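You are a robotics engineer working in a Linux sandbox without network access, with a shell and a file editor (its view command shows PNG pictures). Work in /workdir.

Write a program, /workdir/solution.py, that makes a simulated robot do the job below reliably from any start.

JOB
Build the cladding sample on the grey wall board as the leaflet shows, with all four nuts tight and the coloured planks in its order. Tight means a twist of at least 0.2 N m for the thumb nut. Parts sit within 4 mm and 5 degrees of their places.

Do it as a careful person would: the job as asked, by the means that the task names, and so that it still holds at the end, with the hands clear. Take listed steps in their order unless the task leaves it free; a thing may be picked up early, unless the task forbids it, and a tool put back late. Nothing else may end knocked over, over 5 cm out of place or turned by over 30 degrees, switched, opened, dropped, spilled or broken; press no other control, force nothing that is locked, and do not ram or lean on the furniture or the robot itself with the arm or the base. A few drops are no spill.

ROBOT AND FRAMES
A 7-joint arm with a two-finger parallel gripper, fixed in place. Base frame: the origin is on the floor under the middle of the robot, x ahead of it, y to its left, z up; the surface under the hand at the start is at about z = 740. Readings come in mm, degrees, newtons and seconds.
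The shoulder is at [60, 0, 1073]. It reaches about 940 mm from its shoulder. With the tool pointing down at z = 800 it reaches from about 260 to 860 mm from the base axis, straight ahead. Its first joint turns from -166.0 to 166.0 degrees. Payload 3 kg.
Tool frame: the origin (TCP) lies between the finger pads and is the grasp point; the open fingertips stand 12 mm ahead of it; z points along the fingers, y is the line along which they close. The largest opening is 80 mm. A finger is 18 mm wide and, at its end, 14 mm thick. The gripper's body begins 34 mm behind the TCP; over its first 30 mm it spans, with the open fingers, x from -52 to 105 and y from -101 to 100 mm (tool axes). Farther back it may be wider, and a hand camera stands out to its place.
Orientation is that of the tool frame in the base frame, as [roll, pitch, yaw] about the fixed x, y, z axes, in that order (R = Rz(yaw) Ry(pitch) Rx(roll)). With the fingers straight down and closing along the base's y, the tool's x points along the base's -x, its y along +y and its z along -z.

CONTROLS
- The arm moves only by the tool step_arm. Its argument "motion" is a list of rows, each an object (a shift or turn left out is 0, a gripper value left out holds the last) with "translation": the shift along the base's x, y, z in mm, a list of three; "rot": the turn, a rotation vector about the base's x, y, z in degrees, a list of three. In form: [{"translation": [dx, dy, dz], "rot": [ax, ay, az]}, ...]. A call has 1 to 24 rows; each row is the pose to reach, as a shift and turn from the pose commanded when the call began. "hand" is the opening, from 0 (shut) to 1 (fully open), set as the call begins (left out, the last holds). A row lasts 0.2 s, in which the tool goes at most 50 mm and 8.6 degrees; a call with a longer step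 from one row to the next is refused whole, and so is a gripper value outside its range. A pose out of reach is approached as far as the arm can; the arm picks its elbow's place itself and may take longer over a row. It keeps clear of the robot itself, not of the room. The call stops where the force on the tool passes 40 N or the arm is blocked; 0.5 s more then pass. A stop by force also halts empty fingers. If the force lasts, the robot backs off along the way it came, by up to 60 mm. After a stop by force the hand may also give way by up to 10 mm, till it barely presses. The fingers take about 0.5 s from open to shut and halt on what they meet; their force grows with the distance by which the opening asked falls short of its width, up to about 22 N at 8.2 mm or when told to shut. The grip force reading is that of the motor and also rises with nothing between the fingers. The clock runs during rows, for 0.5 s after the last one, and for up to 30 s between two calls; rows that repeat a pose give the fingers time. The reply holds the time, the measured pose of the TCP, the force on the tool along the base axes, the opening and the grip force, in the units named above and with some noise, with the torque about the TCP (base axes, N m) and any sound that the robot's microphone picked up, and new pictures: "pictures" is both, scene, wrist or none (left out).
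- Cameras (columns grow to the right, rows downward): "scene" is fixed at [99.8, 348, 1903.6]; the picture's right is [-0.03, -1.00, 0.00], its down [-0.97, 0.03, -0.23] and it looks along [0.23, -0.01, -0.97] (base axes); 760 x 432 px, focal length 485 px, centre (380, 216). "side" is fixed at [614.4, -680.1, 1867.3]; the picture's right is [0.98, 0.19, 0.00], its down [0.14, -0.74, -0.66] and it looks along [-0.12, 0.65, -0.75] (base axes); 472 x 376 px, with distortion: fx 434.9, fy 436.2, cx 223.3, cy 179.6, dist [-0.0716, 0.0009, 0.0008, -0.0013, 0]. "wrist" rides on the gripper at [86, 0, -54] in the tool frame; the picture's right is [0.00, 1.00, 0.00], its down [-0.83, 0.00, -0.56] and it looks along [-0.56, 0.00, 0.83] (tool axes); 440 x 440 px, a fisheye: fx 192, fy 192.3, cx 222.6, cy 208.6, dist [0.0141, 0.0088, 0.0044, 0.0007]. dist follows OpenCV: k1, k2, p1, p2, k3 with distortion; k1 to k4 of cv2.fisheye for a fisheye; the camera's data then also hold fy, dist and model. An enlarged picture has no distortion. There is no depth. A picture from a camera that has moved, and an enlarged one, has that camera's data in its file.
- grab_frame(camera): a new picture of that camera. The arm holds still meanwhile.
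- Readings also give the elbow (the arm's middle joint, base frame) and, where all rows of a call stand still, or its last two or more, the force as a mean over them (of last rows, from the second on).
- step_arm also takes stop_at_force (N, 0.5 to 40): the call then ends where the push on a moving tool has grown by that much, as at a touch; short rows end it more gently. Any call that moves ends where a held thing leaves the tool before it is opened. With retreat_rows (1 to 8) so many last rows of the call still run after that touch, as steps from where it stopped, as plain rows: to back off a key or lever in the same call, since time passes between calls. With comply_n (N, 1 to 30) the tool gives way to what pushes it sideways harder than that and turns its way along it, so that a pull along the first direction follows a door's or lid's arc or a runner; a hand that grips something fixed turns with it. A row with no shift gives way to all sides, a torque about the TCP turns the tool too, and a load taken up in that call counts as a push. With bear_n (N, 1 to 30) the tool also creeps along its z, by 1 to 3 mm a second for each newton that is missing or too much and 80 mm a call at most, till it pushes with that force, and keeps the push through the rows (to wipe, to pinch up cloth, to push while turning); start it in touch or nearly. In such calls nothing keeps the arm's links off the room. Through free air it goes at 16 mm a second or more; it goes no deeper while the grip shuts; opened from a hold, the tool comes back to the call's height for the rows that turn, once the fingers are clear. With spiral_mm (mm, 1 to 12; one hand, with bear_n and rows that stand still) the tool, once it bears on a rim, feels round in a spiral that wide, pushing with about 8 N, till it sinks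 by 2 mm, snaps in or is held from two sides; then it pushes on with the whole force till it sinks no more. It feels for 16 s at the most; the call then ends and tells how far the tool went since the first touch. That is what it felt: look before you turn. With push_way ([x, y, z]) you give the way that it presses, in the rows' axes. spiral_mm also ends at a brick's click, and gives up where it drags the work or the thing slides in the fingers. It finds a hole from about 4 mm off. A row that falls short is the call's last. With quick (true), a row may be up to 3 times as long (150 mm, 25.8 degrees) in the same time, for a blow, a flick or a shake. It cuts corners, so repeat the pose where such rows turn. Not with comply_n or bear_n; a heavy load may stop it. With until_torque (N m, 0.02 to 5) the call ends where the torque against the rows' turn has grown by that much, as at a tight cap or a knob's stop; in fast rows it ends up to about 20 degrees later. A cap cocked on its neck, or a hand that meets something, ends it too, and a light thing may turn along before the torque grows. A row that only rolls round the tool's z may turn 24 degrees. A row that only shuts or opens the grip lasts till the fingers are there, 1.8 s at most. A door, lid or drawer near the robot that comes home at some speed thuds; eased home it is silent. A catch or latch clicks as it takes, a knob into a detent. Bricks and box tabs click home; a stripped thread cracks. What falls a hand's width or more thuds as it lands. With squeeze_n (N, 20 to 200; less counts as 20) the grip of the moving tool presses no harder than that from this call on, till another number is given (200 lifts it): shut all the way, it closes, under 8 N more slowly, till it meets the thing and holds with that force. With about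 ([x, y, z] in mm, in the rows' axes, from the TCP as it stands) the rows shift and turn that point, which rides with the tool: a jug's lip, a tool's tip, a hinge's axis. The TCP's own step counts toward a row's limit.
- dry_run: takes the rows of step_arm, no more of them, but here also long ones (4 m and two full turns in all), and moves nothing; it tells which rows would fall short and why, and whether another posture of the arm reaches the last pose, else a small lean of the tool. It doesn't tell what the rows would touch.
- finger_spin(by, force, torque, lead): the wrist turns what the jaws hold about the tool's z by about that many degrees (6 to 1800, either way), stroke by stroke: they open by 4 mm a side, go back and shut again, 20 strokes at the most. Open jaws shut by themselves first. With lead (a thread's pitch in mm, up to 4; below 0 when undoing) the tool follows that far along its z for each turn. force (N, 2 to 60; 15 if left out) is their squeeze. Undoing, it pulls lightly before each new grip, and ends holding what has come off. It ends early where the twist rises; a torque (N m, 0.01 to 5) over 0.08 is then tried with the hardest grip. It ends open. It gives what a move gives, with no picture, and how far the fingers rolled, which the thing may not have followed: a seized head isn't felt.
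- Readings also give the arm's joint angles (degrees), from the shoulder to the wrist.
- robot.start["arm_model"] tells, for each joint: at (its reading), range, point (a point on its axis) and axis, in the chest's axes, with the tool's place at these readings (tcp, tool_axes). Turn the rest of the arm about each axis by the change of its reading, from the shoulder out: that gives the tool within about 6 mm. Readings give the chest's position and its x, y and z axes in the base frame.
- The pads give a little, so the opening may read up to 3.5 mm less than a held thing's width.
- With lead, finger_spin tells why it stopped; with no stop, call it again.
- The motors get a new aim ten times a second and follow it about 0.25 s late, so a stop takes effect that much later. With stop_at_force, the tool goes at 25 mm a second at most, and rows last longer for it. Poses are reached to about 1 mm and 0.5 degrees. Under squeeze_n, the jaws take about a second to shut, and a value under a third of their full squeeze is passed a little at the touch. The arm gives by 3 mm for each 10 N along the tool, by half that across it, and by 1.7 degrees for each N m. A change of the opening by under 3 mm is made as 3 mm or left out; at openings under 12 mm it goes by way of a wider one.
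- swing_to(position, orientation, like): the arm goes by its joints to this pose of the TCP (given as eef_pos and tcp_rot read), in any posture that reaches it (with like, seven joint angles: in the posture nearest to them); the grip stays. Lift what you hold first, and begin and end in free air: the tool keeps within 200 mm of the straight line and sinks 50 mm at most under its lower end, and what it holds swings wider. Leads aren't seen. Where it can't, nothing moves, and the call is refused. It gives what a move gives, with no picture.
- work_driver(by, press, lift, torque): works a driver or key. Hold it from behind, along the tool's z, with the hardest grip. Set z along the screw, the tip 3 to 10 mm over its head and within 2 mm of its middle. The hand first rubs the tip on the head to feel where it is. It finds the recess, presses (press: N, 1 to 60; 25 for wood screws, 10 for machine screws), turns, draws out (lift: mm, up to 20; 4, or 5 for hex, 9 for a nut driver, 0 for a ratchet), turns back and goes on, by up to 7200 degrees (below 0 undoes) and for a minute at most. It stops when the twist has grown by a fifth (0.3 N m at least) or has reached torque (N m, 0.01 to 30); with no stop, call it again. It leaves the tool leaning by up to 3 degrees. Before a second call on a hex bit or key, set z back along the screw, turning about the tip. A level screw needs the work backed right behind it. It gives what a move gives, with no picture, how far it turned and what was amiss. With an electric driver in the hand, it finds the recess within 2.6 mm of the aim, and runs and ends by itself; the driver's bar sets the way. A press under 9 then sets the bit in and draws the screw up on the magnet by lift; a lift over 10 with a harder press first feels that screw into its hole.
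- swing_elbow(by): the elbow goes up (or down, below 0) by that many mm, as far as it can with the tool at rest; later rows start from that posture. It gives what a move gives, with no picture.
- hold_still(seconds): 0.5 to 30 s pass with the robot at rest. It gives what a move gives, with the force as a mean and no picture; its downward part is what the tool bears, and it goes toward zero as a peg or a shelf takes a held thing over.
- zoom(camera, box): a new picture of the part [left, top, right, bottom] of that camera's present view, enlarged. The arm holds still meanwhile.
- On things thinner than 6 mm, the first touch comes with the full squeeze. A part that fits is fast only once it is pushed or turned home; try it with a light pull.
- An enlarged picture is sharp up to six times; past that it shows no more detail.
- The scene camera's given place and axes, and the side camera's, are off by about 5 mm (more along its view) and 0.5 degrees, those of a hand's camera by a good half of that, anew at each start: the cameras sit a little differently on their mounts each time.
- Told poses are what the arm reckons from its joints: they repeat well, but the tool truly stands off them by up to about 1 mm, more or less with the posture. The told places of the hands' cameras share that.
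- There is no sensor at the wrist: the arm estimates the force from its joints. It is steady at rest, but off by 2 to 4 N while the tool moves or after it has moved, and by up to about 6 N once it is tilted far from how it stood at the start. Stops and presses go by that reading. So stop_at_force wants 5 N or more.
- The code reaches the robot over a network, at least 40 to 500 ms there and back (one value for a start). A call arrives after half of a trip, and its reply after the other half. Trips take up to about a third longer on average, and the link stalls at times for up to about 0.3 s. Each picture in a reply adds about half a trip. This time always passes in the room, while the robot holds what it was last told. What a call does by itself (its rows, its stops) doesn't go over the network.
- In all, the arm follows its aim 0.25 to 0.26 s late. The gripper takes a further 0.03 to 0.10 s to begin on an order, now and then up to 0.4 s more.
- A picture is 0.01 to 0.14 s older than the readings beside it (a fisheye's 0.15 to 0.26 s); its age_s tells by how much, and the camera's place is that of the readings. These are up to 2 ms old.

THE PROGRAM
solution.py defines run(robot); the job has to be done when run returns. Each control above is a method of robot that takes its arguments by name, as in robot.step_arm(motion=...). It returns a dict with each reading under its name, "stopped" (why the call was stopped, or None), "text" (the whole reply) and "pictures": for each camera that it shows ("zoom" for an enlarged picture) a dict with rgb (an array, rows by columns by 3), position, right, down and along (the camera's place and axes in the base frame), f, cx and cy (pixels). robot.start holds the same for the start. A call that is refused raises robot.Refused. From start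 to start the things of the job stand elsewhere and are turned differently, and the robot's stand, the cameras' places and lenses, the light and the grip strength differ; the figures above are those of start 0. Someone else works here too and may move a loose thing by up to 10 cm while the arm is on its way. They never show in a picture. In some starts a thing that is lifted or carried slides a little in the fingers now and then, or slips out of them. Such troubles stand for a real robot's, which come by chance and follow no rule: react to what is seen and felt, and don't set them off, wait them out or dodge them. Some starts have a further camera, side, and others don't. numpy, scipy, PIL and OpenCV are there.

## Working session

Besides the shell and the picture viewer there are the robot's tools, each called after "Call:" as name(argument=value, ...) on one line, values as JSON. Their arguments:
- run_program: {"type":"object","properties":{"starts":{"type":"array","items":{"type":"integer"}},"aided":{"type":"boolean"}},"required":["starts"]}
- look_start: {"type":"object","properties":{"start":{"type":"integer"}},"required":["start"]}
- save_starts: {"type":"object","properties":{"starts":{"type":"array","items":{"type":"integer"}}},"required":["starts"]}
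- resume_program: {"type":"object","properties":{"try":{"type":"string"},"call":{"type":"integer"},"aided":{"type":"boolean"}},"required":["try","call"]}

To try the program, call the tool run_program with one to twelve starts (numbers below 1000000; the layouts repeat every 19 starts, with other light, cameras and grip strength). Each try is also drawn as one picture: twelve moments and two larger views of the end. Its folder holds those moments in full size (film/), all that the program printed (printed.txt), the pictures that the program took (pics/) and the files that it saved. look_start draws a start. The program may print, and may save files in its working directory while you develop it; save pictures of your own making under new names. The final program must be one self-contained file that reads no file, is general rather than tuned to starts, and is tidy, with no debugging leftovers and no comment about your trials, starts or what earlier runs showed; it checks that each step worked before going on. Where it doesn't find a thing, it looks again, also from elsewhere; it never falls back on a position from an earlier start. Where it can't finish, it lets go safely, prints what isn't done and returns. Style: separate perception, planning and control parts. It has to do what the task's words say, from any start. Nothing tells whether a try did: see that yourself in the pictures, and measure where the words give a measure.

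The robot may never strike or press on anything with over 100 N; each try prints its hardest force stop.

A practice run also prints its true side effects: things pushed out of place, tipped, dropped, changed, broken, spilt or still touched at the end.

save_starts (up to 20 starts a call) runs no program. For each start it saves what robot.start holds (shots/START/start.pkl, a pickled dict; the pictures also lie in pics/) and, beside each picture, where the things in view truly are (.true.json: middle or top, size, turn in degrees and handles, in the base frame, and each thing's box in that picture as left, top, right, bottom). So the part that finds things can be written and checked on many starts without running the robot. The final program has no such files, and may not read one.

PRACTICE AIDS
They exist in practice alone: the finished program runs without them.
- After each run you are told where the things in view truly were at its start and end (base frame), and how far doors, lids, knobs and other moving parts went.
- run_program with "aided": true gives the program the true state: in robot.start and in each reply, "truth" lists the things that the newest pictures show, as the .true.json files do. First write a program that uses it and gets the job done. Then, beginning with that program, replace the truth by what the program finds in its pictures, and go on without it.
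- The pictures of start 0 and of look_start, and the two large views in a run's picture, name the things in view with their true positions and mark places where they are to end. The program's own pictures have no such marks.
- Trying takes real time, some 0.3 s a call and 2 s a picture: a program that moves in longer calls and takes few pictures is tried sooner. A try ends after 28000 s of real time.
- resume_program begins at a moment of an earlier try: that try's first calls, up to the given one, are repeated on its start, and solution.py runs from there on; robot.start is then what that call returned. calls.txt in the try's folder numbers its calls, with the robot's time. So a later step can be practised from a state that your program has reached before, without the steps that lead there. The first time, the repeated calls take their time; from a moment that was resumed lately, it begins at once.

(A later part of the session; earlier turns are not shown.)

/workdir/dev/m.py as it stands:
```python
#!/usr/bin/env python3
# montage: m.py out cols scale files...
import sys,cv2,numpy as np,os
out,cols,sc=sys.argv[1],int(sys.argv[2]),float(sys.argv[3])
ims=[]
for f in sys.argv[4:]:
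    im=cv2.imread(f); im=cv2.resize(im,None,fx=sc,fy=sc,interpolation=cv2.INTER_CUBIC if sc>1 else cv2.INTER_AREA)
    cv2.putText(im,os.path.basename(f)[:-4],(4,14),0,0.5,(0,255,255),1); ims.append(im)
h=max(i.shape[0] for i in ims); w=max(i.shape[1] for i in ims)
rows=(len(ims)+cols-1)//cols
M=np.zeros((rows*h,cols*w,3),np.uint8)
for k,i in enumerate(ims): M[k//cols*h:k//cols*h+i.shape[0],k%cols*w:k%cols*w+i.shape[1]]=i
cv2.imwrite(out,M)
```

```bash
cd /workdir; R=$(ls -d runs/* | tail -1); dev/m.py pics/a.png 3 1.3 $R/my_*.png
```

```text
[ WARN:0@0.009] global loadsave.cpp:275 findDecoder imread_('runs/011_start18/my_*.png'): can't open/read file: check file path/integrity
Traceback (most recent call last):
  File "/workdir/dev/m.py", line 7, in <module>
    im=cv2.imread(f); im=cv2.resize(im,None,fx=sc,fy=sc,interpolation=cv2.INTER_CUBIC if sc>1 else cv2.INTER_AREA)
                         ~~~~~~~~~~^^^^^^^^^^^^^^^^^^^^^^^^^^^^^^^^^^^^^^^^^^^^^^^^^^^^^^^^^^^^^^^^^^^^^^^^^^^^^^^
cv2.error: OpenCV(4.12.0) /io/opencv/modules/imgproc/src/resize.cpp:4208: error: (-215:Assertion failed) !ssize.empty() in function 'resize'
```

View /workdir/pics/a.png

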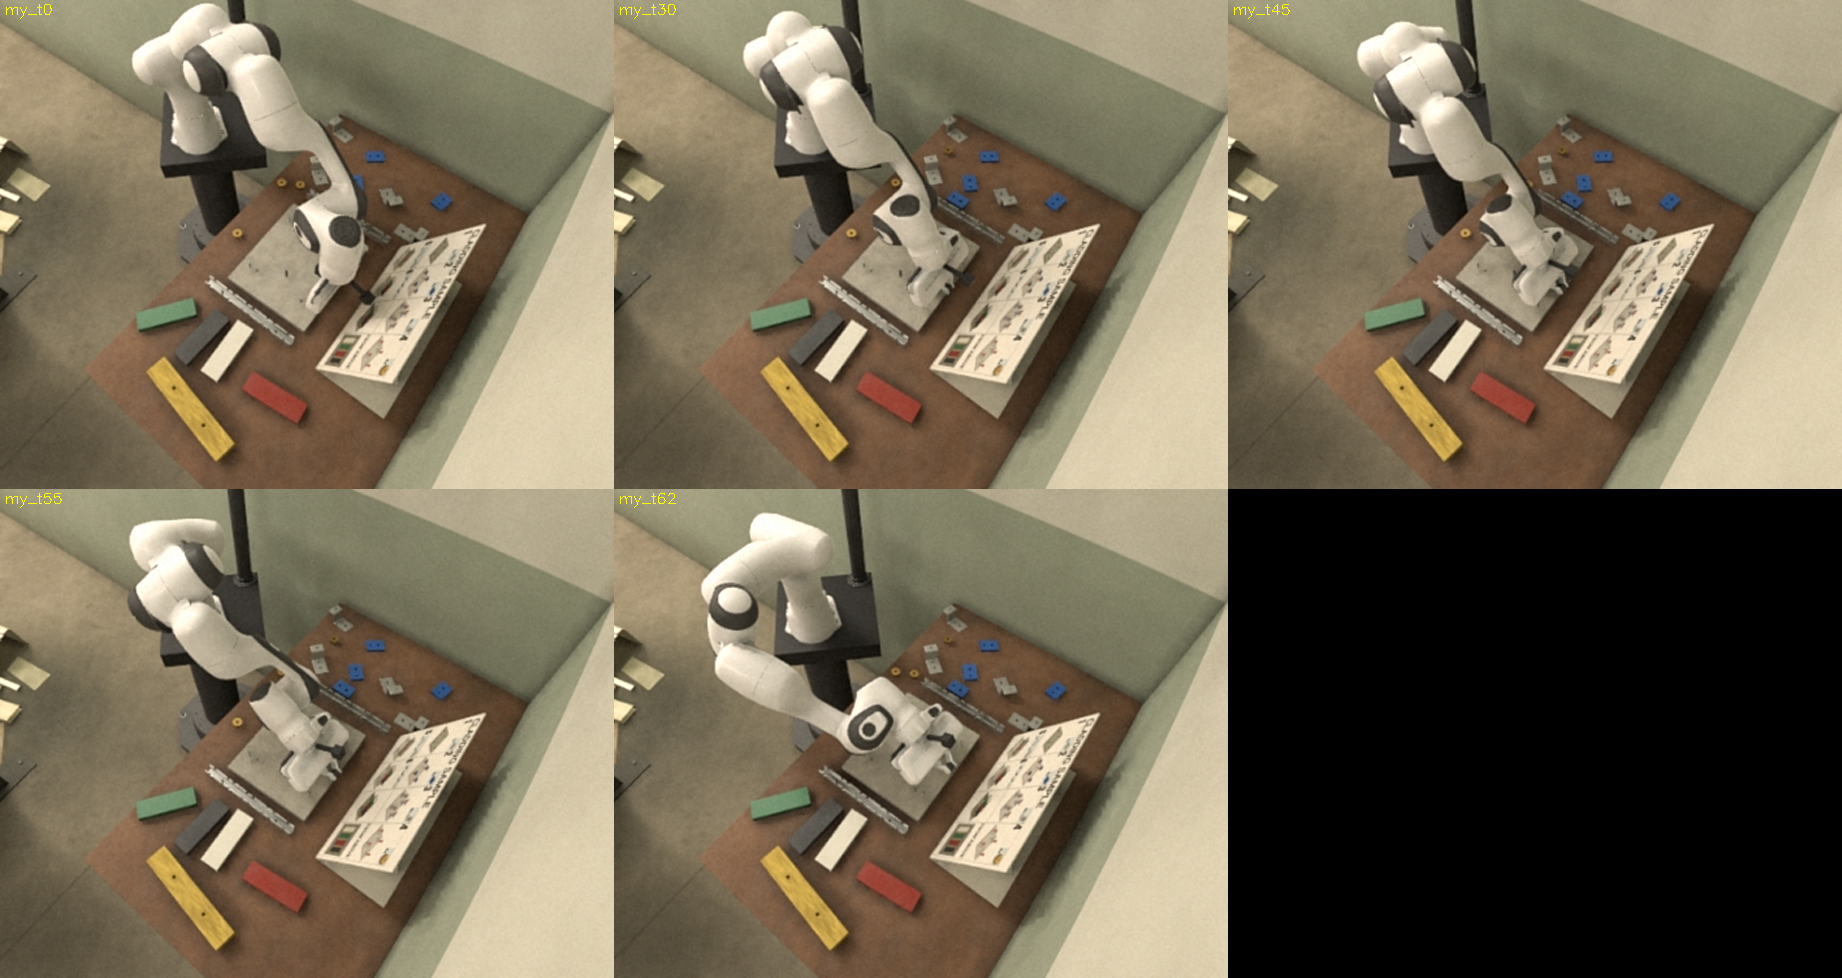

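```bash
cd /workdir; ls -la . dev runs shots | head -120; cat dev/ex.py; cat dev/meas.py; cat dev/layouts.py; cat dev/m.py
```

```text
.:
total 32
drwxr-xr-x  7 agent agent 4096 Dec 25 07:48 .
drwxr-xr-x 22 root  root  4096 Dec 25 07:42 ..
drwxr-xr-x  3 agent agent 4096 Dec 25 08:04 dev
drwxr-xr-x  2 agent agent 4096 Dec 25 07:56 pics
drwxr-xr-x 12 agent agent 4096 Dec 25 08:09 runs
drwxr-xr-x 21 agent agent 4096 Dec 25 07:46 shots
-rw-r--r--  1 agent agent  834 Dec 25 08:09 solution.py
drwxr-xr-x  3 agent agent 4096 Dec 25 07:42 start0

dev:
total 56
drwxr-xr-x 3 agent agent 4096 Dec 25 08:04 .
drwxr-xr-x 7 agent agent 4096 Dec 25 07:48 ..
drwxr-xr-x 2 agent agent 4096 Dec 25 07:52 __pycache__
-rw-r--r-- 1 agent agent 2789 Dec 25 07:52 ex.py
-rw-r--r-- 1 agent agent  208 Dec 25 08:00 he.npy
-rw-r--r-- 1 agent agent  998 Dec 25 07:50 layouts.py
-rwxr-xr-x 1 agent agent  628 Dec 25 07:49 m.py
-rw-r--r-- 1 agent agent  473 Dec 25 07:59 m1.py
-rw-r--r-- 1 agent agent  854 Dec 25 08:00 m2.py
-rw-r--r-- 1 agent agent 2155 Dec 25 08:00 m3.py
-rw-r--r-- 1 agent agent 3542 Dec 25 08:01 m4.py
-rw-r--r-- 1 agent agent  821 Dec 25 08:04 m5.py
-rw-r--r-- 1 agent agent 3574 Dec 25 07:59 meas.py
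-rw-r--r-- 1 agent agent  957 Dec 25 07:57 ortho0.py

runs:
total 48
drwxr-xr-x 12 agent agent 4096 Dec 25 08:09 .
drwxr-xr-x  7 agent agent 4096 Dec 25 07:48 ..
drwxr-xr-x  3 agent agent 4096 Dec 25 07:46 002_start1
drwxr-xr-x  4 agent agent 4096 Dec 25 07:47 003_start16
drwxr-xr-x  4 agent agent 4096 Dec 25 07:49 004_start16
drwxr-xr-x  3 agent agent 4096 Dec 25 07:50 005_start14
drwxr-xr-x  4 agent agent 4096 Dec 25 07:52 006_start16
drwxr-xr-x  4 agent agent 4096 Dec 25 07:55 007_start16
drwxr-xr-x  4 agent agent 4096 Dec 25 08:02 008_start16
drwxr-xr-x  4 agent agent 4096 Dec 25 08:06 009_start5
drwxr-xr-x  4 agent agent 4096 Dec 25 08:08 010_start18
drwxr-xr-x  4 agent agent 4096 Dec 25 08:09 011_start18

shots:
total 84
drwxr-xr-x 21 agent agent 4096 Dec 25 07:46 .
drwxr-xr-x  7 agent agent 4096 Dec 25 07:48 ..
drwxr-xr-x  3 agent agent 4096 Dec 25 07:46 0
drwxr-xr-x  3 agent agent 4096 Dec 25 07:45 1
drwxr-xr-x  3 agent agent 4096 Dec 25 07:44 10
drwxr-xr-x  3 agent agent 4096 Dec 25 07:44 11
drwxr-xr-x  3 agent agent 4096 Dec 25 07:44 12
drwxr-xr-x  3 agent agent 4096 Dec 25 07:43 13
drwxr-xr-x  3 agent agent 4096 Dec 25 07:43 14
drwxr-xr-x  3 agent agent 4096 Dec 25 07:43 15
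drwxr-xr-x  3 agent agent 4096 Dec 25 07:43 16
drwxr-xr-x  3 agent agent 4096 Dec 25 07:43 17
drwxr-xr-x  3 agent agent 4096 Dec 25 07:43 18
drwxr-xr-x  3 agent agent 4096 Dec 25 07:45 2
drwxr-xr-x  3 agent agent 4096 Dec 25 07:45 3
drwxr-xr-x  3 agent agent 4096 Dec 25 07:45 4
drwxr-xr-x  3 agent agent 4096 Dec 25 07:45 5
drwxr-xr-x  3 agent agent 4096 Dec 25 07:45 6
drwxr-xr-x  3 agent agent 4096 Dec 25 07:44 7
drwxr-xr-x  3 agent agent 4096 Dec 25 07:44 8
drwxr-xr-x  3 agent agent 4096 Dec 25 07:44 9
import numpy as np, cv2, pickle, time
from scipy.spatial.transform import Rotation as Ro
def Rz(a): return Ro.from_euler('z',a,degrees=True).as_matrix()
DOWN=np.diag([-1.,1,-1])
def down(yaw,tilt=0): return Rz(yaw)@DOWN@Ro.from_euler('y',tilt,degrees=True).as_matrix()
class Arm:
    def __init__(s,robot):
        s.r=robot; s.upd(robot.start); s.log=[]
    def upd(s,r):
        if 'eef_pos' in r:
            s.last=r; s.p=np.array(r['eef_pos'],float); s.R=Ro.from_euler('xyz',r['tcp_rot'],degrees=True).as_matrix()
        return r
    def go(s,p,R=None,step=45,hold=1,**kw):
        R=s.R if R is None else R
        d=np.array(p,float)-s.p; w=Ro.from_matrix(R@s.R.T).as_rotvec(degrees=True)
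        n=int(max(1,np.ceil(np.linalg.norm(d)/step),np.ceil(np.linalg.norm(w)/8)))
        if n+hold>24:
            s.go(s.p+d/2,Ro.from_rotvec(w/2,degrees=True).as_matrix()@s.R,step,0,**kw)
            return s.go(p,R,step,hold,**kw)
        rows=[{'translation':(d*min(1,i/n)).tolist(),'rot':(w*min(1,i/n)).tolist()} for i in range(1,n+1+hold)]
        r=s.upd(s.r.step_arm(motion=rows,**kw))
        if r['stopped']: print('STOP',r['stopped'])
        return r
    def shot(s,name,box=None,cam='wrist'):
        t=time.time()
        if box is None: r=s.r.grab_frame(camera=cam); p=r['pictures'][cam]
        else: r=s.r.zoom(camera=cam,box=[float(b) for b in box]); p=r['pictures']['zoom']
        p=dict(p); p['tcp']=s.p.copy(); p['R']=s.R.copy(); p['name']=name; p['box']=box; p['q']=s.last['joint angles']
        s.log.append(p); cv2.imwrite(f'my_{name}.png',p['rgb'][:,:,::-1])
        pass
        return p
    def save(s): pickle.dump(s.log,open('log.pkl','wb'))

def project(p,X):
    X=np.atleast_2d(X)-p['position']; x,y,z=X@p['right'],X@p['down'],X@p['along']
    if p.get('model')=='fisheye':
        r=np.hypot(x,y); t=np.arctan2(r,z); k=p['dist']
        s=t*(1+k[0]*t**2+k[1]*t**4+k[2]*t**6+k[3]*t**8)/np.maximum(r,1e-9)
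        return np.c_[p['cx']+p['f']*x*s,p['cy']+p['fy']*y*s]
    return np.c_[p['cx']+p['f']*x/z,p['cy']+p['f']*y/z]
def wristcam(a):
    s=a.r.start; w=s['pictures']['wrist']; R0=Ro.from_euler('xyz',s['tcp_rot'],degrees=True).as_matrix()
    p={k:v for k,v in w.items() if k!='rgb'}; M=a.R@R0.T
    p['position']=a.p+M@(w['position']-np.array(s['eef_pos']))
    for k in('right','down','along'): p[k]=M@w[k]
    return p
def zoom_on(a,name,X,rad):
    p=wristcam(a); c=project(p,X)[0]; h=max(37,192*rad/np.linalg.norm(X-p['position']))
    return a.shot(name,np.clip([c[0]-h,c[1]-h,c[0]+h,c[1]+h],0,440).round())
def view(a,name,X,yaw,ahead,ztcp,rad,tilt=0):
    """camera 'ahead' mm behind X"""
    X=np.array(X,float); R=down(yaw,tilt)
    cam=X-Rz(yaw)@[ahead,0,0]; p=cam-R@[86,0,-54]; p[2]=ztcp
    a.go(p,R,hold=3); return zoom_on(a,name,X,rad)
import sys; sys.path.insert(0,'/workdir/dev')
from ex import *
from scipy.ndimage import map_coordinates
from scipy.optimize import least_squares
def T(p=(0,0,0),R=np.eye(3)):
    M=np.eye(4); M[:3,:3]=R; M[:3,3]=p; return M
def tw(v): return T(v[:3],Ro.from_rotvec(v[3:],degrees=True).as_matrix())
def flat(x,y,z,a): return T((x,y,z),Rz(a))
def camT(p): 
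    R=np.c_[p['right'],p['down'],p['along']]; U,_,V=np.linalg.svd(R); return T(p['position'],U@V)
def proj(p,C,X):
    Y=(X-C[:3,3])@C[:3,:3]; z=np.maximum(Y[:,2],1e-3)
    return np.c_[p['cx']-.5+p['f']*Y[:,0]/z,p['cy']-.5+p['f']*Y[:,1]/z]
def app(M,X): return X@M[:3,:3].T+M[:3,3]
def seg(a,b,n,m=.06):
    a=np.array(a,float);b=np.array(b,float); t=np.linspace(m,1-m,n)[:,None]
    return a+(b-a)*t, np.tile((b-a)/np.linalg.norm(b-a),(n,1))
def rect(x0,x1,y0,y1,z,n=20,sides=(0,1,2,3)):
    c=[(x0,y0,z),(x1,y0,z),(x1,y1,z),(x0,y1,z)]
    return [seg(c[i],c[(i+1)%4],n) for i in sides]
def circ(x,y,z,r,n=24):
    a=np.arange(n)*2*np.pi/n
    return [(np.c_[x+r*np.cos(a),y+r*np.sin(a),np.full(n,z)],np.c_[-np.sin(a),np.cos(a),0*a])]
def cyl(x,y,z0,z1,r,eye,n=8):
    d=eye[:2]-[x,y]; L=np.linalg.norm(d); d/=L; c=min(r/L,1); s=np.sqrt(1-c*c); o=[]
    for k in(1,-1):
        q=np.array([x,y])+r*(c*d+k*s*np.array([-d[1],d[0]])); o.append(seg([*q,z0],[*q,z1],n,0))
    return o
def cat(L): return np.vstack([l[0] for l in L]),np.vstack([l[1] for l in L])
def match(p,C,X,Tn,w):
    if 'f32' not in p: p['f32']=cv2.GaussianBlur(p['rgb'].astype(np.float32),(0,0),.7)
    u=proj(p,C,X); t=proj(p,C,X+.05*Tn)-u; t/=np.linalg.norm(t,axis=1)[:,None]+1e-9; n=np.c_[-t[:,1],t[:,0]]
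    s=np.arange(-w-1,w+1.01,.5); ok=(u>w+3).all(1)&(u<437-w).all(1)&(((X-C[:3,3])@C[:3,2])>10)
    pr=0
    for k in(-1.5,0,1.5):
        q=(u[:,None]+n[:,None]*s[None,:,None]+t[:,None]*k).astype(np.float32); q=np.clip(q,0,439)
        pr=pr+np.stack([map_coordinates(p['f32'][...,c],[q[...,1],q[...,0]],order=1) for c in range(3)],-1)/3
    g=np.linalg.norm(pr[:,2:]-pr[:,:-2],axis=2); s=s[1:-1]
    i=np.argmax(g[:,1:-1],1)+1; r=np.arange(len(g)); a,b,c=g[r,i-1],g[r,i],g[r,i+1]
    ok&=(b>=a)&(b>=c)&(b>2.5)
    d=s[i]+.5*np.clip(.5*(a-c)/np.minimum(a-2*b+c,-1e-6),-1,1)
    return u+n*d[:,None],n,ok*np.minimum(1,b/10)
def fit(views,fn,x0,ws=(12,6,4,3,3),prior=None):
    """fn(x,view)->(C,X,T)"""
    x=np.array(x0,float)
    for w in ws:
        M=[match(v,*fn(x,v),w) for v in views]
        def res(x):
            o=[]
            for v,(m,n,k) in zip(views,M):
                C,X,_=fn(x,v); o.append((np.clip(((proj(v,C,X)-m)*n).sum(1),-50,50)*k)[k>0])
            if prior is not None: o.append((x-x0)/prior*.3)
            return np.concatenate(o)
        x=least_squares(res,x,loss='cauchy',f_scale=max(.5,w/5),x_scale=1).x
    r=res(x); print('n',len(r),'mad',np.median(abs(r)).round(3))
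    return x
def draw(views,fn,x,out,sc=2,cols=2):
    ims=[]
    for v in views:
        C,X,_=fn(x,v); im=cv2.resize(v['rgb'],None,fx=sc,fy=sc,interpolation=cv2.INTER_CUBIC)
        for q in proj(v,C,X):
            if abs(q).max()<1000: cv2.circle(im,tuple(np.round(((q+.5)*sc-.5)*16).astype(int)),14,(255,0,0),-1,cv2.LINE_AA,4)
        cv2.putText(im,v['name'],(4,14),0,.5,(255,255,0),1); ims.append(im)
    while len(ims)%cols: ims.append(ims[0]*0)
    cv2.imwrite(out,np.vstack([np.hstack(ims[i:i+cols]) for i in range(0,len(ims),cols)])[:,:,::-1])
L={p['name']:p for p in pickle.load(open('/workdir/runs/007_start16/log.pkl','rb'))}
for p in L.values(): p['C']=camT(p)
np.set_printoptions(precision=2,suppress=True,linewidth=200)
import json,glob,numpy as np,pickle
def truth(i):
    T={}
    for f in glob.glob(f'/workdir/shots/{i}/pics/*.true.json'):
        d=json.load(open(f))
        for k,v in d.items():
            if isinstance(v,list):
                for x in v: T[(x['name'],tuple(x['centre']))]=x
    return list(T.values())
if __name__=='__main__':
  for i in range(19):
    T=truth(i); b=[t for t in T if t['name']=='wall board'][0]
    a=np.radians(b['yaw']); R=np.array([[np.cos(a),-np.sin(a)],[np.sin(a),np.cos(a)]]); c=np.array(b['centre'][:2])
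    print(i,len(T),'board',b['centre'],b['yaw'],b['size'],'robot in board',np.round(R.T@(np.array([60,0])-c)), 'sizes', len(set(tuple(t['size']) for t in T)))
    s=''
    for t in sorted(T,key=lambda t:t['name']):
        if t is b: continue
        p=R.T@(np.array(t['centre'][:2])-c); r=np.hypot(t['centre'][0]-60,t['centre'][1])
        s+=f" {t['name'].split()[0][:3]}({p[0]:.0f},{p[1]:.0f},{(t['yaw']-b['yaw']+180)%360-180:.0f}|{r:.0f})"
    print('   ',s)
#!/usr/bin/env python3
# montage: m.py out cols scale files...
import sys,cv2,numpy as np,os
out,cols,sc=sys.argv[1],int(sys.argv[2]),float(sys.argv[3])
ims=[]
for f in sys.argv[4:]:
    im=cv2.imread(f); im=cv2.resize(im,None,fx=sc,fy=sc,interpolation=cv2.INTER_CUBIC if sc>1 else cv2.INTER_AREA)
    cv2.putText(im,os.path.basename(f)[:-4],(4,14),0,0.5,(0,255,255),1); ims.append(im)
h=max(i.shape[0] for i in ims); w=max(i.shape[1] for i in ims)
rows=(len(ims)+cols-1)//cols
M=np.zeros((rows*h,cols*w,3),np.uint8)
for k,i in enumerate(ims): M[k//cols*h:k//cols*h+i.shape[0],k%cols*w:k%cols*w+i.shape[1]]=i
cv2.imwrite(out,M)
```

View /workdir/start0/pics/000_scene.png

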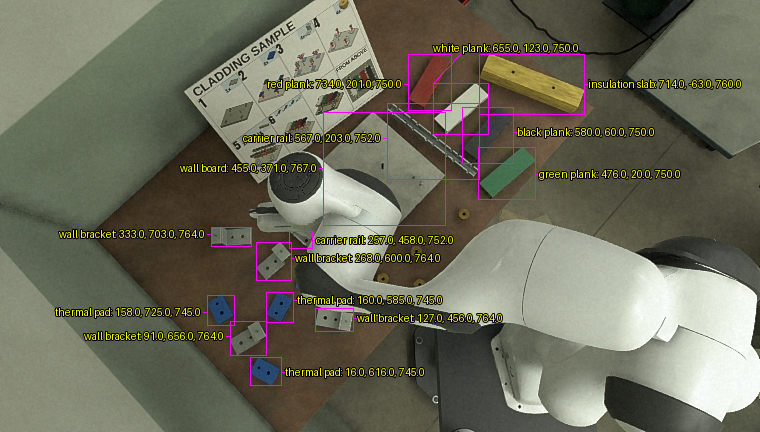

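View /workdir/start0/pics/000_wrist.png

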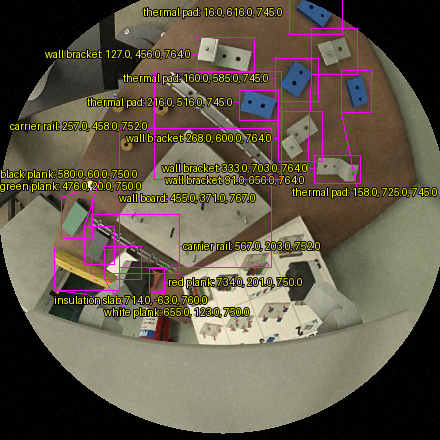

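View /workdir/start0/pics/000_side.png

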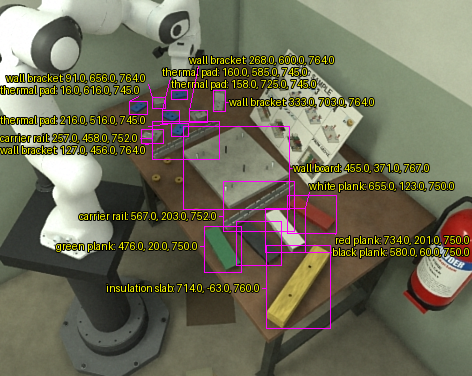

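```bash
cd /workdir; python3 dev/layouts.py; ls runs/007_start16 | head -80; ls shots/0 shots/0/pics; cat runs/008_start16/printed.txt | head -60
```

```text
0 16 board [455.0, 371.0, 767.0] -45.0 [300.0, 250.0, 54.0] robot in board [ -17. -542.] sizes 6
     bla(308,-132,4|523) car(-202,-78,92|499) car(198,-40,93|546) gre(263,-233,-7|416) ins(490,-124,-71|657) red(317,77,-166|703) the(-272,-66,31|539) the(-484,-137,-164|618) the(-460,40,164|732) the(-360,-57,-72|593) wal(-292,-172,33|461) wal(-321,148,-132|754) wal(-459,-56,74|657) wal(-294,30,85|635) whi(317,-34,-5|608)
1 16 board [460.0, 444.0, 767.0] -52.0 [300.0, 250.0, 54.0] robot in board [ 104. -589.] sizes 6
     bla(345,-78,9|565) car(-186,-85,97|581) car(204,-64,98|534) gre(322,-156,3|484) ins(479,-1,87|697) red(311,150,41|767) the(-263,33,-29|721) the(-274,-282,58|486) the(-443,-107,-151|728) the(-277,163,-93|843) wal(-424,-216,46|646) wal(-267,-168,-83|561) wal(-326,-104,-106|648) wal(-406,119,133|872) whi(322,-2,5|626)
2 16 board [474.0, 389.0, 767.0] -43.0 [300.0, 250.0, 54.0] robot in board [ -37. -567.] sizes 6
     bla(520,-32,-101|772) car(-194,4,88|592) car(185,-79,86|537) gre(302,-180,-4|515) ins(427,-116,87|647) red(324,173,51|824) the(-130,-228,-76|352) the(-280,-47,-14|574) the(-249,76,-170|676) the(-333,97,-144|727) wal(-387,-173,158|527) wal(-406,196,51|847) wal(-257,-195,70|432) wal(-386,-44,-73|628) whi(298,-82,4|590)
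3 16 board [438.0, 436.0, 767.0] -42.0 [300.0, 250.0, 54.0] robot in board [  11. -577.] sizes 6
     bla(317,-117,-3|552) car(-186,-31,87|581) car(209,-5,83|606) gre(271,-210,-11|450) ins(491,-43,-118|718) red(348,203,-95|849) the(-275,-201,-2|473) the(-281,227,-78|856) the(-245,-1,-11|630) the(-370,121,77|795) wal(-361,-123,100|587) wal(-467,111,-36|838) wal(-262,-92,1|557) wal(-400,-20,42|692) whi(322,-32,-3|628)
4 16 board [436.0, 406.0, 767.0] -42.0 [300.0, 250.0, 54.0] robot in board [  -8. -553.] sizes 6
     bla(362,-51,-63|624) car(-189,28,90|609) car(183,-27,87|560) gre(316,-212,-2|470) ins(468,-77,-90|673) red(309,103,-22|729) the(-275,-101,145|525) the(-272,16,-167|628) the(-266,117,92|718) the(-356,63,91|708) wal(-353,-176,-83|511) wal(-424,-10,86|684) wal(-452,100,-70|790) wal(-309,270,-103|876) whi(352,244,7|875)
5 16 board [573.0, 264.0, 767.0] -44.0 [300.0, 250.0, 54.0] robot in board [-186. -546.] sizes 6
     bla(310,-70,-3|687) car(-207,26,89|572) car(188,-23,90|643) gre(322,-184,-37|624) ins(452,23,81|855) red(316,162,-84|868) the(-463,-29,39|587) the(-333,-22,130|545) the(-256,-17,-3|534) the(-431,226,78|810) wal(-297,-137,-40|424) wal(-488,-176,-13|478) wal(-267,203,179|754) wal(-343,95,138|661) whi(297,3,4|731)
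6 16 board [436.0, 344.0, 767.0] -43.0 [300.0, 250.0, 54.0] robot in board [ -40. -508.] sizes 6
     bla(331,-100,-2|552) car(-185,1,90|529) car(192,-6,92|553) gre(247,-205,-4|418) ins(483,-94,-82|667) red(329,148,-90|752) the(-164,-186,66|345) the(-467,-5,-170|660) the(-301,147,-37|705) the(-403,130,-21|734) wal(-425,-166,-130|515) wal(-330,-100,-171|501) wal(-285,33,-140|594) wal(-260,268,6|806) whi(325,-16,-13|613)
7 16 board [471.0, 421.0, 767.0] -46.0 [300.0, 250.0, 54.0] robot in board [  17. -588.] sizes 6
     bla(201,-229,1|403) car(-184,-55,94|570) car(181,2,-90|612) gre(502,-90,84|695) ins(411,-105,91|623) red(303,89,0|734) the(-260,-203,-141|475) the(-467,-222,-33|607) the(-306,-114,-5|574) the(-472,86,-164|833) wal(-369,-218,-153|535) wal(-411,-102,-38|648) wal(-398,6,89|724) wal(-268,41,-80|690) whi(298,204,177|840)
8 16 board [526.0, 368.0, 767.0] -41.0 [300.0, 250.0, 54.0] robot in board [-110. -583.] sizes 6
     bla(324,-168,0|601) car(-198,-47,83|543) car(198,-88,86|584) gre(297,-248,-1|528) ins(480,-166,-96|723) red(356,81,-45|812) the(-296,-202,129|424) the(-301,-17,-173|598) the(-383,83,89|720) the(-199,141,66|730) wal(-493,-156,108|574) wal(-375,-107,-86|545) wal(-443,-16,39|658) wal(-238,268,27|861) whi(338,-55,-2|693)
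9 16 board [532.0, 409.0, 767.0] 52.0 [300.0, 250.0, 54.0] robot in board [-613.  120.] sizes 6
     bla(-142,-319,-100|644) car(-16,174,-7|599) car(-64,-212,-7|642) gre(-248,-329,111|578) ins(-89,-482,168|798) red(138,-344,8|883) the(-152,298,-95|494) the(38,361,-96|694) the(238,291,32|868) the(166,206,-84|784) wal(-55,268,143|577) wal(-135,452,107|582) wal(37,246,-172|662) wal(140,313,-5|777) whi(-55,-327,-105|715)
10 16 board [506.0, 347.0, 767.0] -45.0 [300.0, 250.0, 54.0] robot in board [ -70. -561.] sizes 6
     bla(315,-85,-3|612) car(-180,-13,89|558) car(194,-11,90|609) gre(301,-180,18|532) ins(448,-78,89|708) red(383,170,-15|860) the(-257,-162,161|440) the(-358,-184,101|474) the(-246,79,147|664) the(-172,-209,61|367) wal(-460,-192,-131|536) wal(-347,-76,32|559) wal(-402,47,-113|693) wal(-296,185,-8|779) whi(313,-9,4|672)
11 16 board [521.0, 377.0, 767.0] -43.0 [300.0, 250.0, 54.0] robot in board [ -80. -590.] sizes 6
     bla(318,-129,-2|610) car(-186,-51,88|550) car(194,-32,90|622) gre(332,-212,-1|559) ins(500,-112,94|751) red(323,117,-41|814) the(-361,-86,-132|577) the(-101,-214,-12|376) the(-254,-10,5|606) the(-263,97,133|711) wal(-359,-180,54|496) wal(-449,102,17|784) wal(-369,-5,101|653) wal(-295,271,-7|887) whi(314,-58,-8|662)
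12 16 board [442.0, 438.0, 767.0] -41.0 [300.0, 250.0, 54.0] robot in board [  -1. -581.] sizes 6
     bla(324,-141,-11|547) car(-189,-31,86|581) car(191,-3,89|609) gre(317,-223,-12|479) ins(462,-131,80|646) red(343,163,-99|820) the(-2,-208,29|373) the(-254,-147,-164|503) the(-434,103,-106|809) the(-259,155,20|780) wal(-451,-175,179|606) wal(-337,-152,148|545) wal(-457,-81,73|676) wal(-314,40,172|695) whi(324,-15,-1|653)
13 16 board [469.0, 358.0, 767.0] -45.0 [300.0, 250.0, 54.0] robot in board [ -36. -542.] sizes 6
     bla(296,-111,1|545) car(-195,-71,91|498) car(190,-50,90|542) gre(371,-221,-161|519) ins(457,-6,-103|729) red(283,157,12|769) the(-279,-193,151|426) the(-286,-81,-26|525) the(-399,-123,-141|554) the(-314,161,-113|756) wal(-431,-222,-156|509) wal(-476,15,128|710) wal(-286,29,14|624) wal(-416,223,133|854) whi(295,-32,0|608)
14 16 board [392.0, 414.0, 767.0] -135.0 [300.0, 250.0, 54.0] robot in board [528.  58.] sizes 6
     bla(92,297,91|497) car(54,-163,176|522) car(31,174,-180|510) gre(190,289,98|409) ins(56,457,171|618) red(-100,296,100|671) the(-33,-254,96|642) the(-83,-508,20|833) the(-121,-299,14|740) the(-133,-396,-58|801) wal(222,-352,-67|511) wal(111,-346,168|580) wal(19,-361,-16|659) wal(-241,-298,151|847) whi(13,285,86|562)
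15 16 board [443.0, 366.0, 767.0] -43.0 [300.0, 250.0, 54.0] robot in board [ -30. -529.] sizes 6
     bla(302,-120,-7|527) car(-189,-38,88|516) car(197,-20,90|557) gre(343,-199,0|498) ins(526,58,80|809) red(325,240,170|847) the(-284,-161,3|447) the(-350,120,160|723) the(-269,80,-99|654) the(-320,-9,-122|595) wal(-431,-195,-107|521) wal(-367,-105,-16|541) wal(-451,-27,148|655) wal(-436,189,-79|825) whi(365,-41,-2|628)
16 16 board [517.0, 349.0, 767.0] -45.0 [300.0, 250.0, 54.0] robot in board [ -76. -570.] sizes 6
     bla(314,-96,3|614) car(-199,-54,89|530) car(182,-30,88|598) gre(291,-197,-20|524) ins(465,-45,88|754) red(320,166,-60|836) the(-261,-149,2|459) the(-331,-168,-167|476) the(-272,-63,10|544) the(-276,158,154|755) wal(-451,-156,139|559) wal(-344,30,-3|657) wal(-477,14,41|708) wal(-414,207,-129|847) whi(294,-16,11|667)
17 16 board [462.0, 440.0, 767.0] -51.0 [300.0, 250.0, 54.0] robot in board [  89. -589.] sizes 6
     bla(328,-89,6|554) car(-183,-73,96|583) car(202,-40,93|561) gre(332,-187,16|470) ins(460,58,98|747) red(277,173,4|786) the(-235,-264,-7|460) the(-468,-286,24|635) the(-251,-95,-26|600) the(-264,33,-165|715) wal(-335,-247,114|545) wal(-398,-159,63|650) wal(-352,-41,1|704) wal(-405,110,-133|856) whi(309,-4,9|625)
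18 16 board [715.0, 2.0, 767.0] -88.0 [300.0, 250.0, 54.0] robot in board [ -21. -655.] sizes 6
     bla(328,-101,4|654) car(-182,-31,88|645) car(203,-51,80|644) gre(322,-203,7|567) ins(491,-151,-113|718) red(350,99,0|840) the(-347,-89,175|653) the(-270,-84,1|623) the(-247,65,-7|754) the(-328,164,-149|874) wal(-302,-189,-134|544) wal(-447,-162,121|652) wal(-439,42,150|813) wal(-330,65,178|783) whi(326,-6,-3|735)
calls.txt
film
film.png
log.pkl
my_bpin_135_130.png
my_bpin_135_20.png
my_bpin_45_130.png
my_bpin_45_20.png
my_brk_132_130.png
my_brk_132_20.png
my_brk_222_130.png
my_brk_222_20.png
my_brk_42_130.png
my_brk_42_20.png
my_cal0.png
my_cal1.png
my_cal2.png
my_cal3.png
my_cal4.png
my_cal5.png
my_calz0.png
my_calz1.png
my_calz2.png
my_calz3.png
my_calz4.png
my_calz5.png
my_nut_45_130.png
my_nut_45_20.png
my_pad_145_130.png
my_pad_145_20.png
my_pad_55_130.png
my_pad_55_20.png
my_plank_-34_130.png
my_plank_-34_20.png
my_plank_56_130.png
my_plank_56_20.png
my_planke_-34_130.png
my_planke_-34_20.png
my_planke_56_130.png
my_planke_56_20.png
my_raile2_-47_130.png
my_raile2_-47_20.png
my_raile2_43_130.png
my_raile2_43_20.png
my_raile_134_130.png
my_raile_134_20.png
my_raile_44_130.png
my_raile_44_20.png
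my_railm_134_130.png
my_railm_134_20.png
my_railm_44_130.png
my_railm_44_20.png
my_slab_-47_130.png
my_slab_-47_70.png
my_slabe_-47_130.png
my_slabe_-47_70.png
my_slabe_43_130.png
my_slabe_43_20.png
my_stud2_-45_130.png
my_stud2_-45_20.png
my_stud2_45_130.png
my_stud2_45_20.png
my_stud_135_130.png
my_stud_135_20.png
my_stud_45_130.png
my_stud_45_20.png
pics
printed.txt
solution.py
shots/0:
pics
start.pkl

shots/0/pics:
000_scene.json
000_scene.png
000_scene.true.json
000_side.json
000_side.png
000_side.true.json
000_wrist.json
000_wrist.png
000_wrist.true.json
79.9 0.1
40.0 0.1
24.1 0.1
0.0 18.7
[-0.86272992 -0.49809735 -0.08715574]
time: 17.9
eef_pos: [608.9, 323.3, 1050.2]
tcp_rot: [178.1, 78.2, -152.3]
contact_force: [-0.1, 3.0, -1.6]
torque: [0.03, -0.23, -0.53]
gripper_width: 79.9
gripper_force: 0.0
joint angles: [-64.1, -80.5, 90.7, 131.0, 163.3, 43.9, -87.1]
elbow: [-1.8, 317.0, 1124.1]
out of reach, approached as far as the arm can: row 11 (row 11: joint 5 at its end (1 is at the shoulder); short by 13.0 mm and 7.0 degrees)
joints allow a turn about the tool's z of: [210.0, -130.0]
chest position: [0.0, -0.1, 1073.0]
chest axes: [[1.0, 0.0, 0.0001], [0.0, 1.0, 0.0001], [-0.0001, -0.0001, 1.0]]
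time: 18.9
eef_pos: [609.0, 325.4, 1050.5]
tcp_rot: [145.9, 76.1, 175.2]
contact_force: [-2.0, 2.8, -1.8]
torque: [-0.04, -0.32, -0.72]
gripper_width: 79.9
gripper_force: 0.0
joint angles: [-64.2, -77.0, 91.1, 130.7, 163.9, 43.3, -83.5]
elbow: [0.1, 313.0, 1142.0]
out of reach, approached as far as the arm can: row 2 (row 2: joint 5 at its end (1 is at the shoulder); short by 2.0 mm and 8.0 degrees)
joints allow a turn about the tool's z of: [210.0, -140.0]
chest position: [0.0, 0.0, 1073.0]
chest axes: [[1.0, 0.0, 0.0], [0.0, 1.0, 0.0], [0.0, 0.0, 1.0]]
0 0 {'stopped': None, 'text': 'would fall short: row 5, 6, 7, 8, 9, 10, 11, 12, 13, 14 (row 5: joint 1 at its end (1 is at the shoulder); short by 4.0 mm and 0.0 degrees; no clear posture reaches the last pose from here)', 'would fall short': 'row 5, 6, 7, 8, 9, 10, 11, 12, 13, 14 (row 5: joint 1 at its end (1 is at the shoulder); short by 4.0 mm and 0.0 degrees; no clear posture reaches the last pose from here)', 'pictures': {}}
0 180 {'stopped': None, 'text': 'would fall short: row 5, 6, 7, 8, 9, 10, 11, 12, 13, 14 (row 5: joint 1 at its end (1 is at the shoulder); short by 4.0 mm and 0.0 degrees; no clear posture reaches the last pose from here)', 'would fall short': 'row 5, 6, 7, 8, 9, 10, 11, 12, 13, 14 (row 5: joint 1 at its end (1 is at the shoulder); short by 4.0 mm and 0.0 degrees; no clear posture reaches the last pose from here)', 'pictures': {}}
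15 0 {'stopped': None, 'text': 'would fall short: row 10, 11, 12, 13, 14 (row 10: joint 1, 2 at its end (1 is at the shoulder); short by 8.0 mm and 0.0 degrees; no clear posture reaches the last pose from here)', 'would fall short': 'row 10, 11, 12, 13, 14 (row 10: joint 1, 2 at its end (1 is at the shoulder); short by 8.0 mm and 0.0 degrees; no clear posture reaches the last pose from here)', 'pictures': {}}
15 180 {'stopped': None, 'text': 'would fall short: row 10, 11, 12, 13, 14 (row 10: joint 1 at its end (1 is at the shoulder); short by 9.0 mm and 0.0 degrees; no clear posture reaches the last pose from here)', 'would fall short': 'row 10, 11, 12, 13, 14 (row 10: joint 1 at its end (1 is at the shoulder); short by 9.0 mm and 0.0 degrees; no clear posture reaches the last pose from here)', 'pictures': {}}
30 0 {'stopped': None, 'text': 'would fall short: row 13, 14 (row 13: joint 1, 2 at its end (1 is at the shoulder); short by 7.0 mm and 0.0 degrees; no clear posture reaches the last pose from here)', 'would fall short': 'row 13, 14 (row 13: joint 1, 2 at its end (1 is at the shoulder); short by 7.0 mm and 0.0 degrees; no clear posture reaches the last pose from here)', 'pictures': {}}
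30 180 {'stopped': None, 'text': 'would fall short: row 2, 3, 4, 13, 14 (row 2: joint 3, 7 at its end (1 is at the shoulder); short by 34.0 mm and 4.0 degrees; no clear posture reaches the last pose from here)', 'would fall short': 'row 2, 3, 4, 13, 14 (row 2: joint 3, 7 at its end (1 is at the shoulder); short by 34.0 mm and 4.0 degrees; no clear posture reaches the last pose from here)', 'pictures': {}}
45 0 {'stopped': None, 'text': 'would fall short: row 14 (row 14: joint 1, 2 at its end (1 is at the shoulder); short by 6.0 mm and 0.0 degrees; another posture of the arm reaches the last pose)', 'would fall short': 'row 14 (row 14: joint 1, 2 at its end (1 is at the shoulder); short by 6.0 mm and 0.0 degrees; another posture of the arm reaches the last pose)', 'pictures': {}}
45 180 {'stopped': None, 'text': 'would fall short: row 2, 3, 4, 5, 6, 7, 8, 9, 10, 11, 12, 14 (row 2: joint 3, 7 at its end (1 is at the shoulder); short by 164.0 mm and 28.0 degrees; another posture of the arm reaches the last pose)', 'would fall short': 'row 2, 3, 4, 5, 6, 7, 8, 9, 10, 11, 12, 14 (row 2: joint 3, 7 at its end (1 is at the shoulder); short by 164.0 mm and 28.0 degrees; another posture of the arm reaches the last pose)', 'pictures': {}}
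STOP stopped in row 15: the force on the tool changed by as much as was asked; the commanded pose now lies on the row's line, as far along as the tool got
time: 30.1
eef_pos: [450.3, 100.7, 752.4]
tcp_rot: [179.8, -0.1, -169.8]
contact_force: [-1.6, 0.5, 0.5]
torque: [-0.16, -0.22, 0.13]
gripper_width: 0.0
gripper_force: 19.3
joint angles: [-82.3, -64.6, 113.8, 144.0, 93.0, 56.1, -52.0]
elbow: [95.0, 306.9, 1178.9]
joints allow a turn about the tool's z of: [170.0, -150.0]
chest position: [0.0, 0.0, 1073.0]
chest axes: [[1.0, 0.0, 0.0], [0.0, 1.0, 0.0], [0.0, 0.0, 1.0]]
stopped in row 15: the force on the tool changed by as much as was asked; the commanded pose now lies on the row's line, as far along as the tool got
time: 31.7
eef_pos: [450.4, 100.7, 752.4]
tcp_rot: [179.8, -0.1, -169.8]
contact_force: [-1.1, 0.4, -0.5]
mean force: [-1.06, 0.27, -0.41]
torque: [-0.15, -0.23, 0.15]
gripper_width: 0.0
```

```bash
cd /workdir; python3 dev/m.py pics/a.png 3 0.85 $(for i in 0 1 2 3 4 5 6 7 8; do ls shots/$i/pics/*scene.png; done); python3 dev/m.py pics/b.png 3 0.85 $(for i in 9 10 11 12 13 14 15 16 17 18; do ls shots/$i/pics/*scene.png; done)
```

```text
(no output)
```

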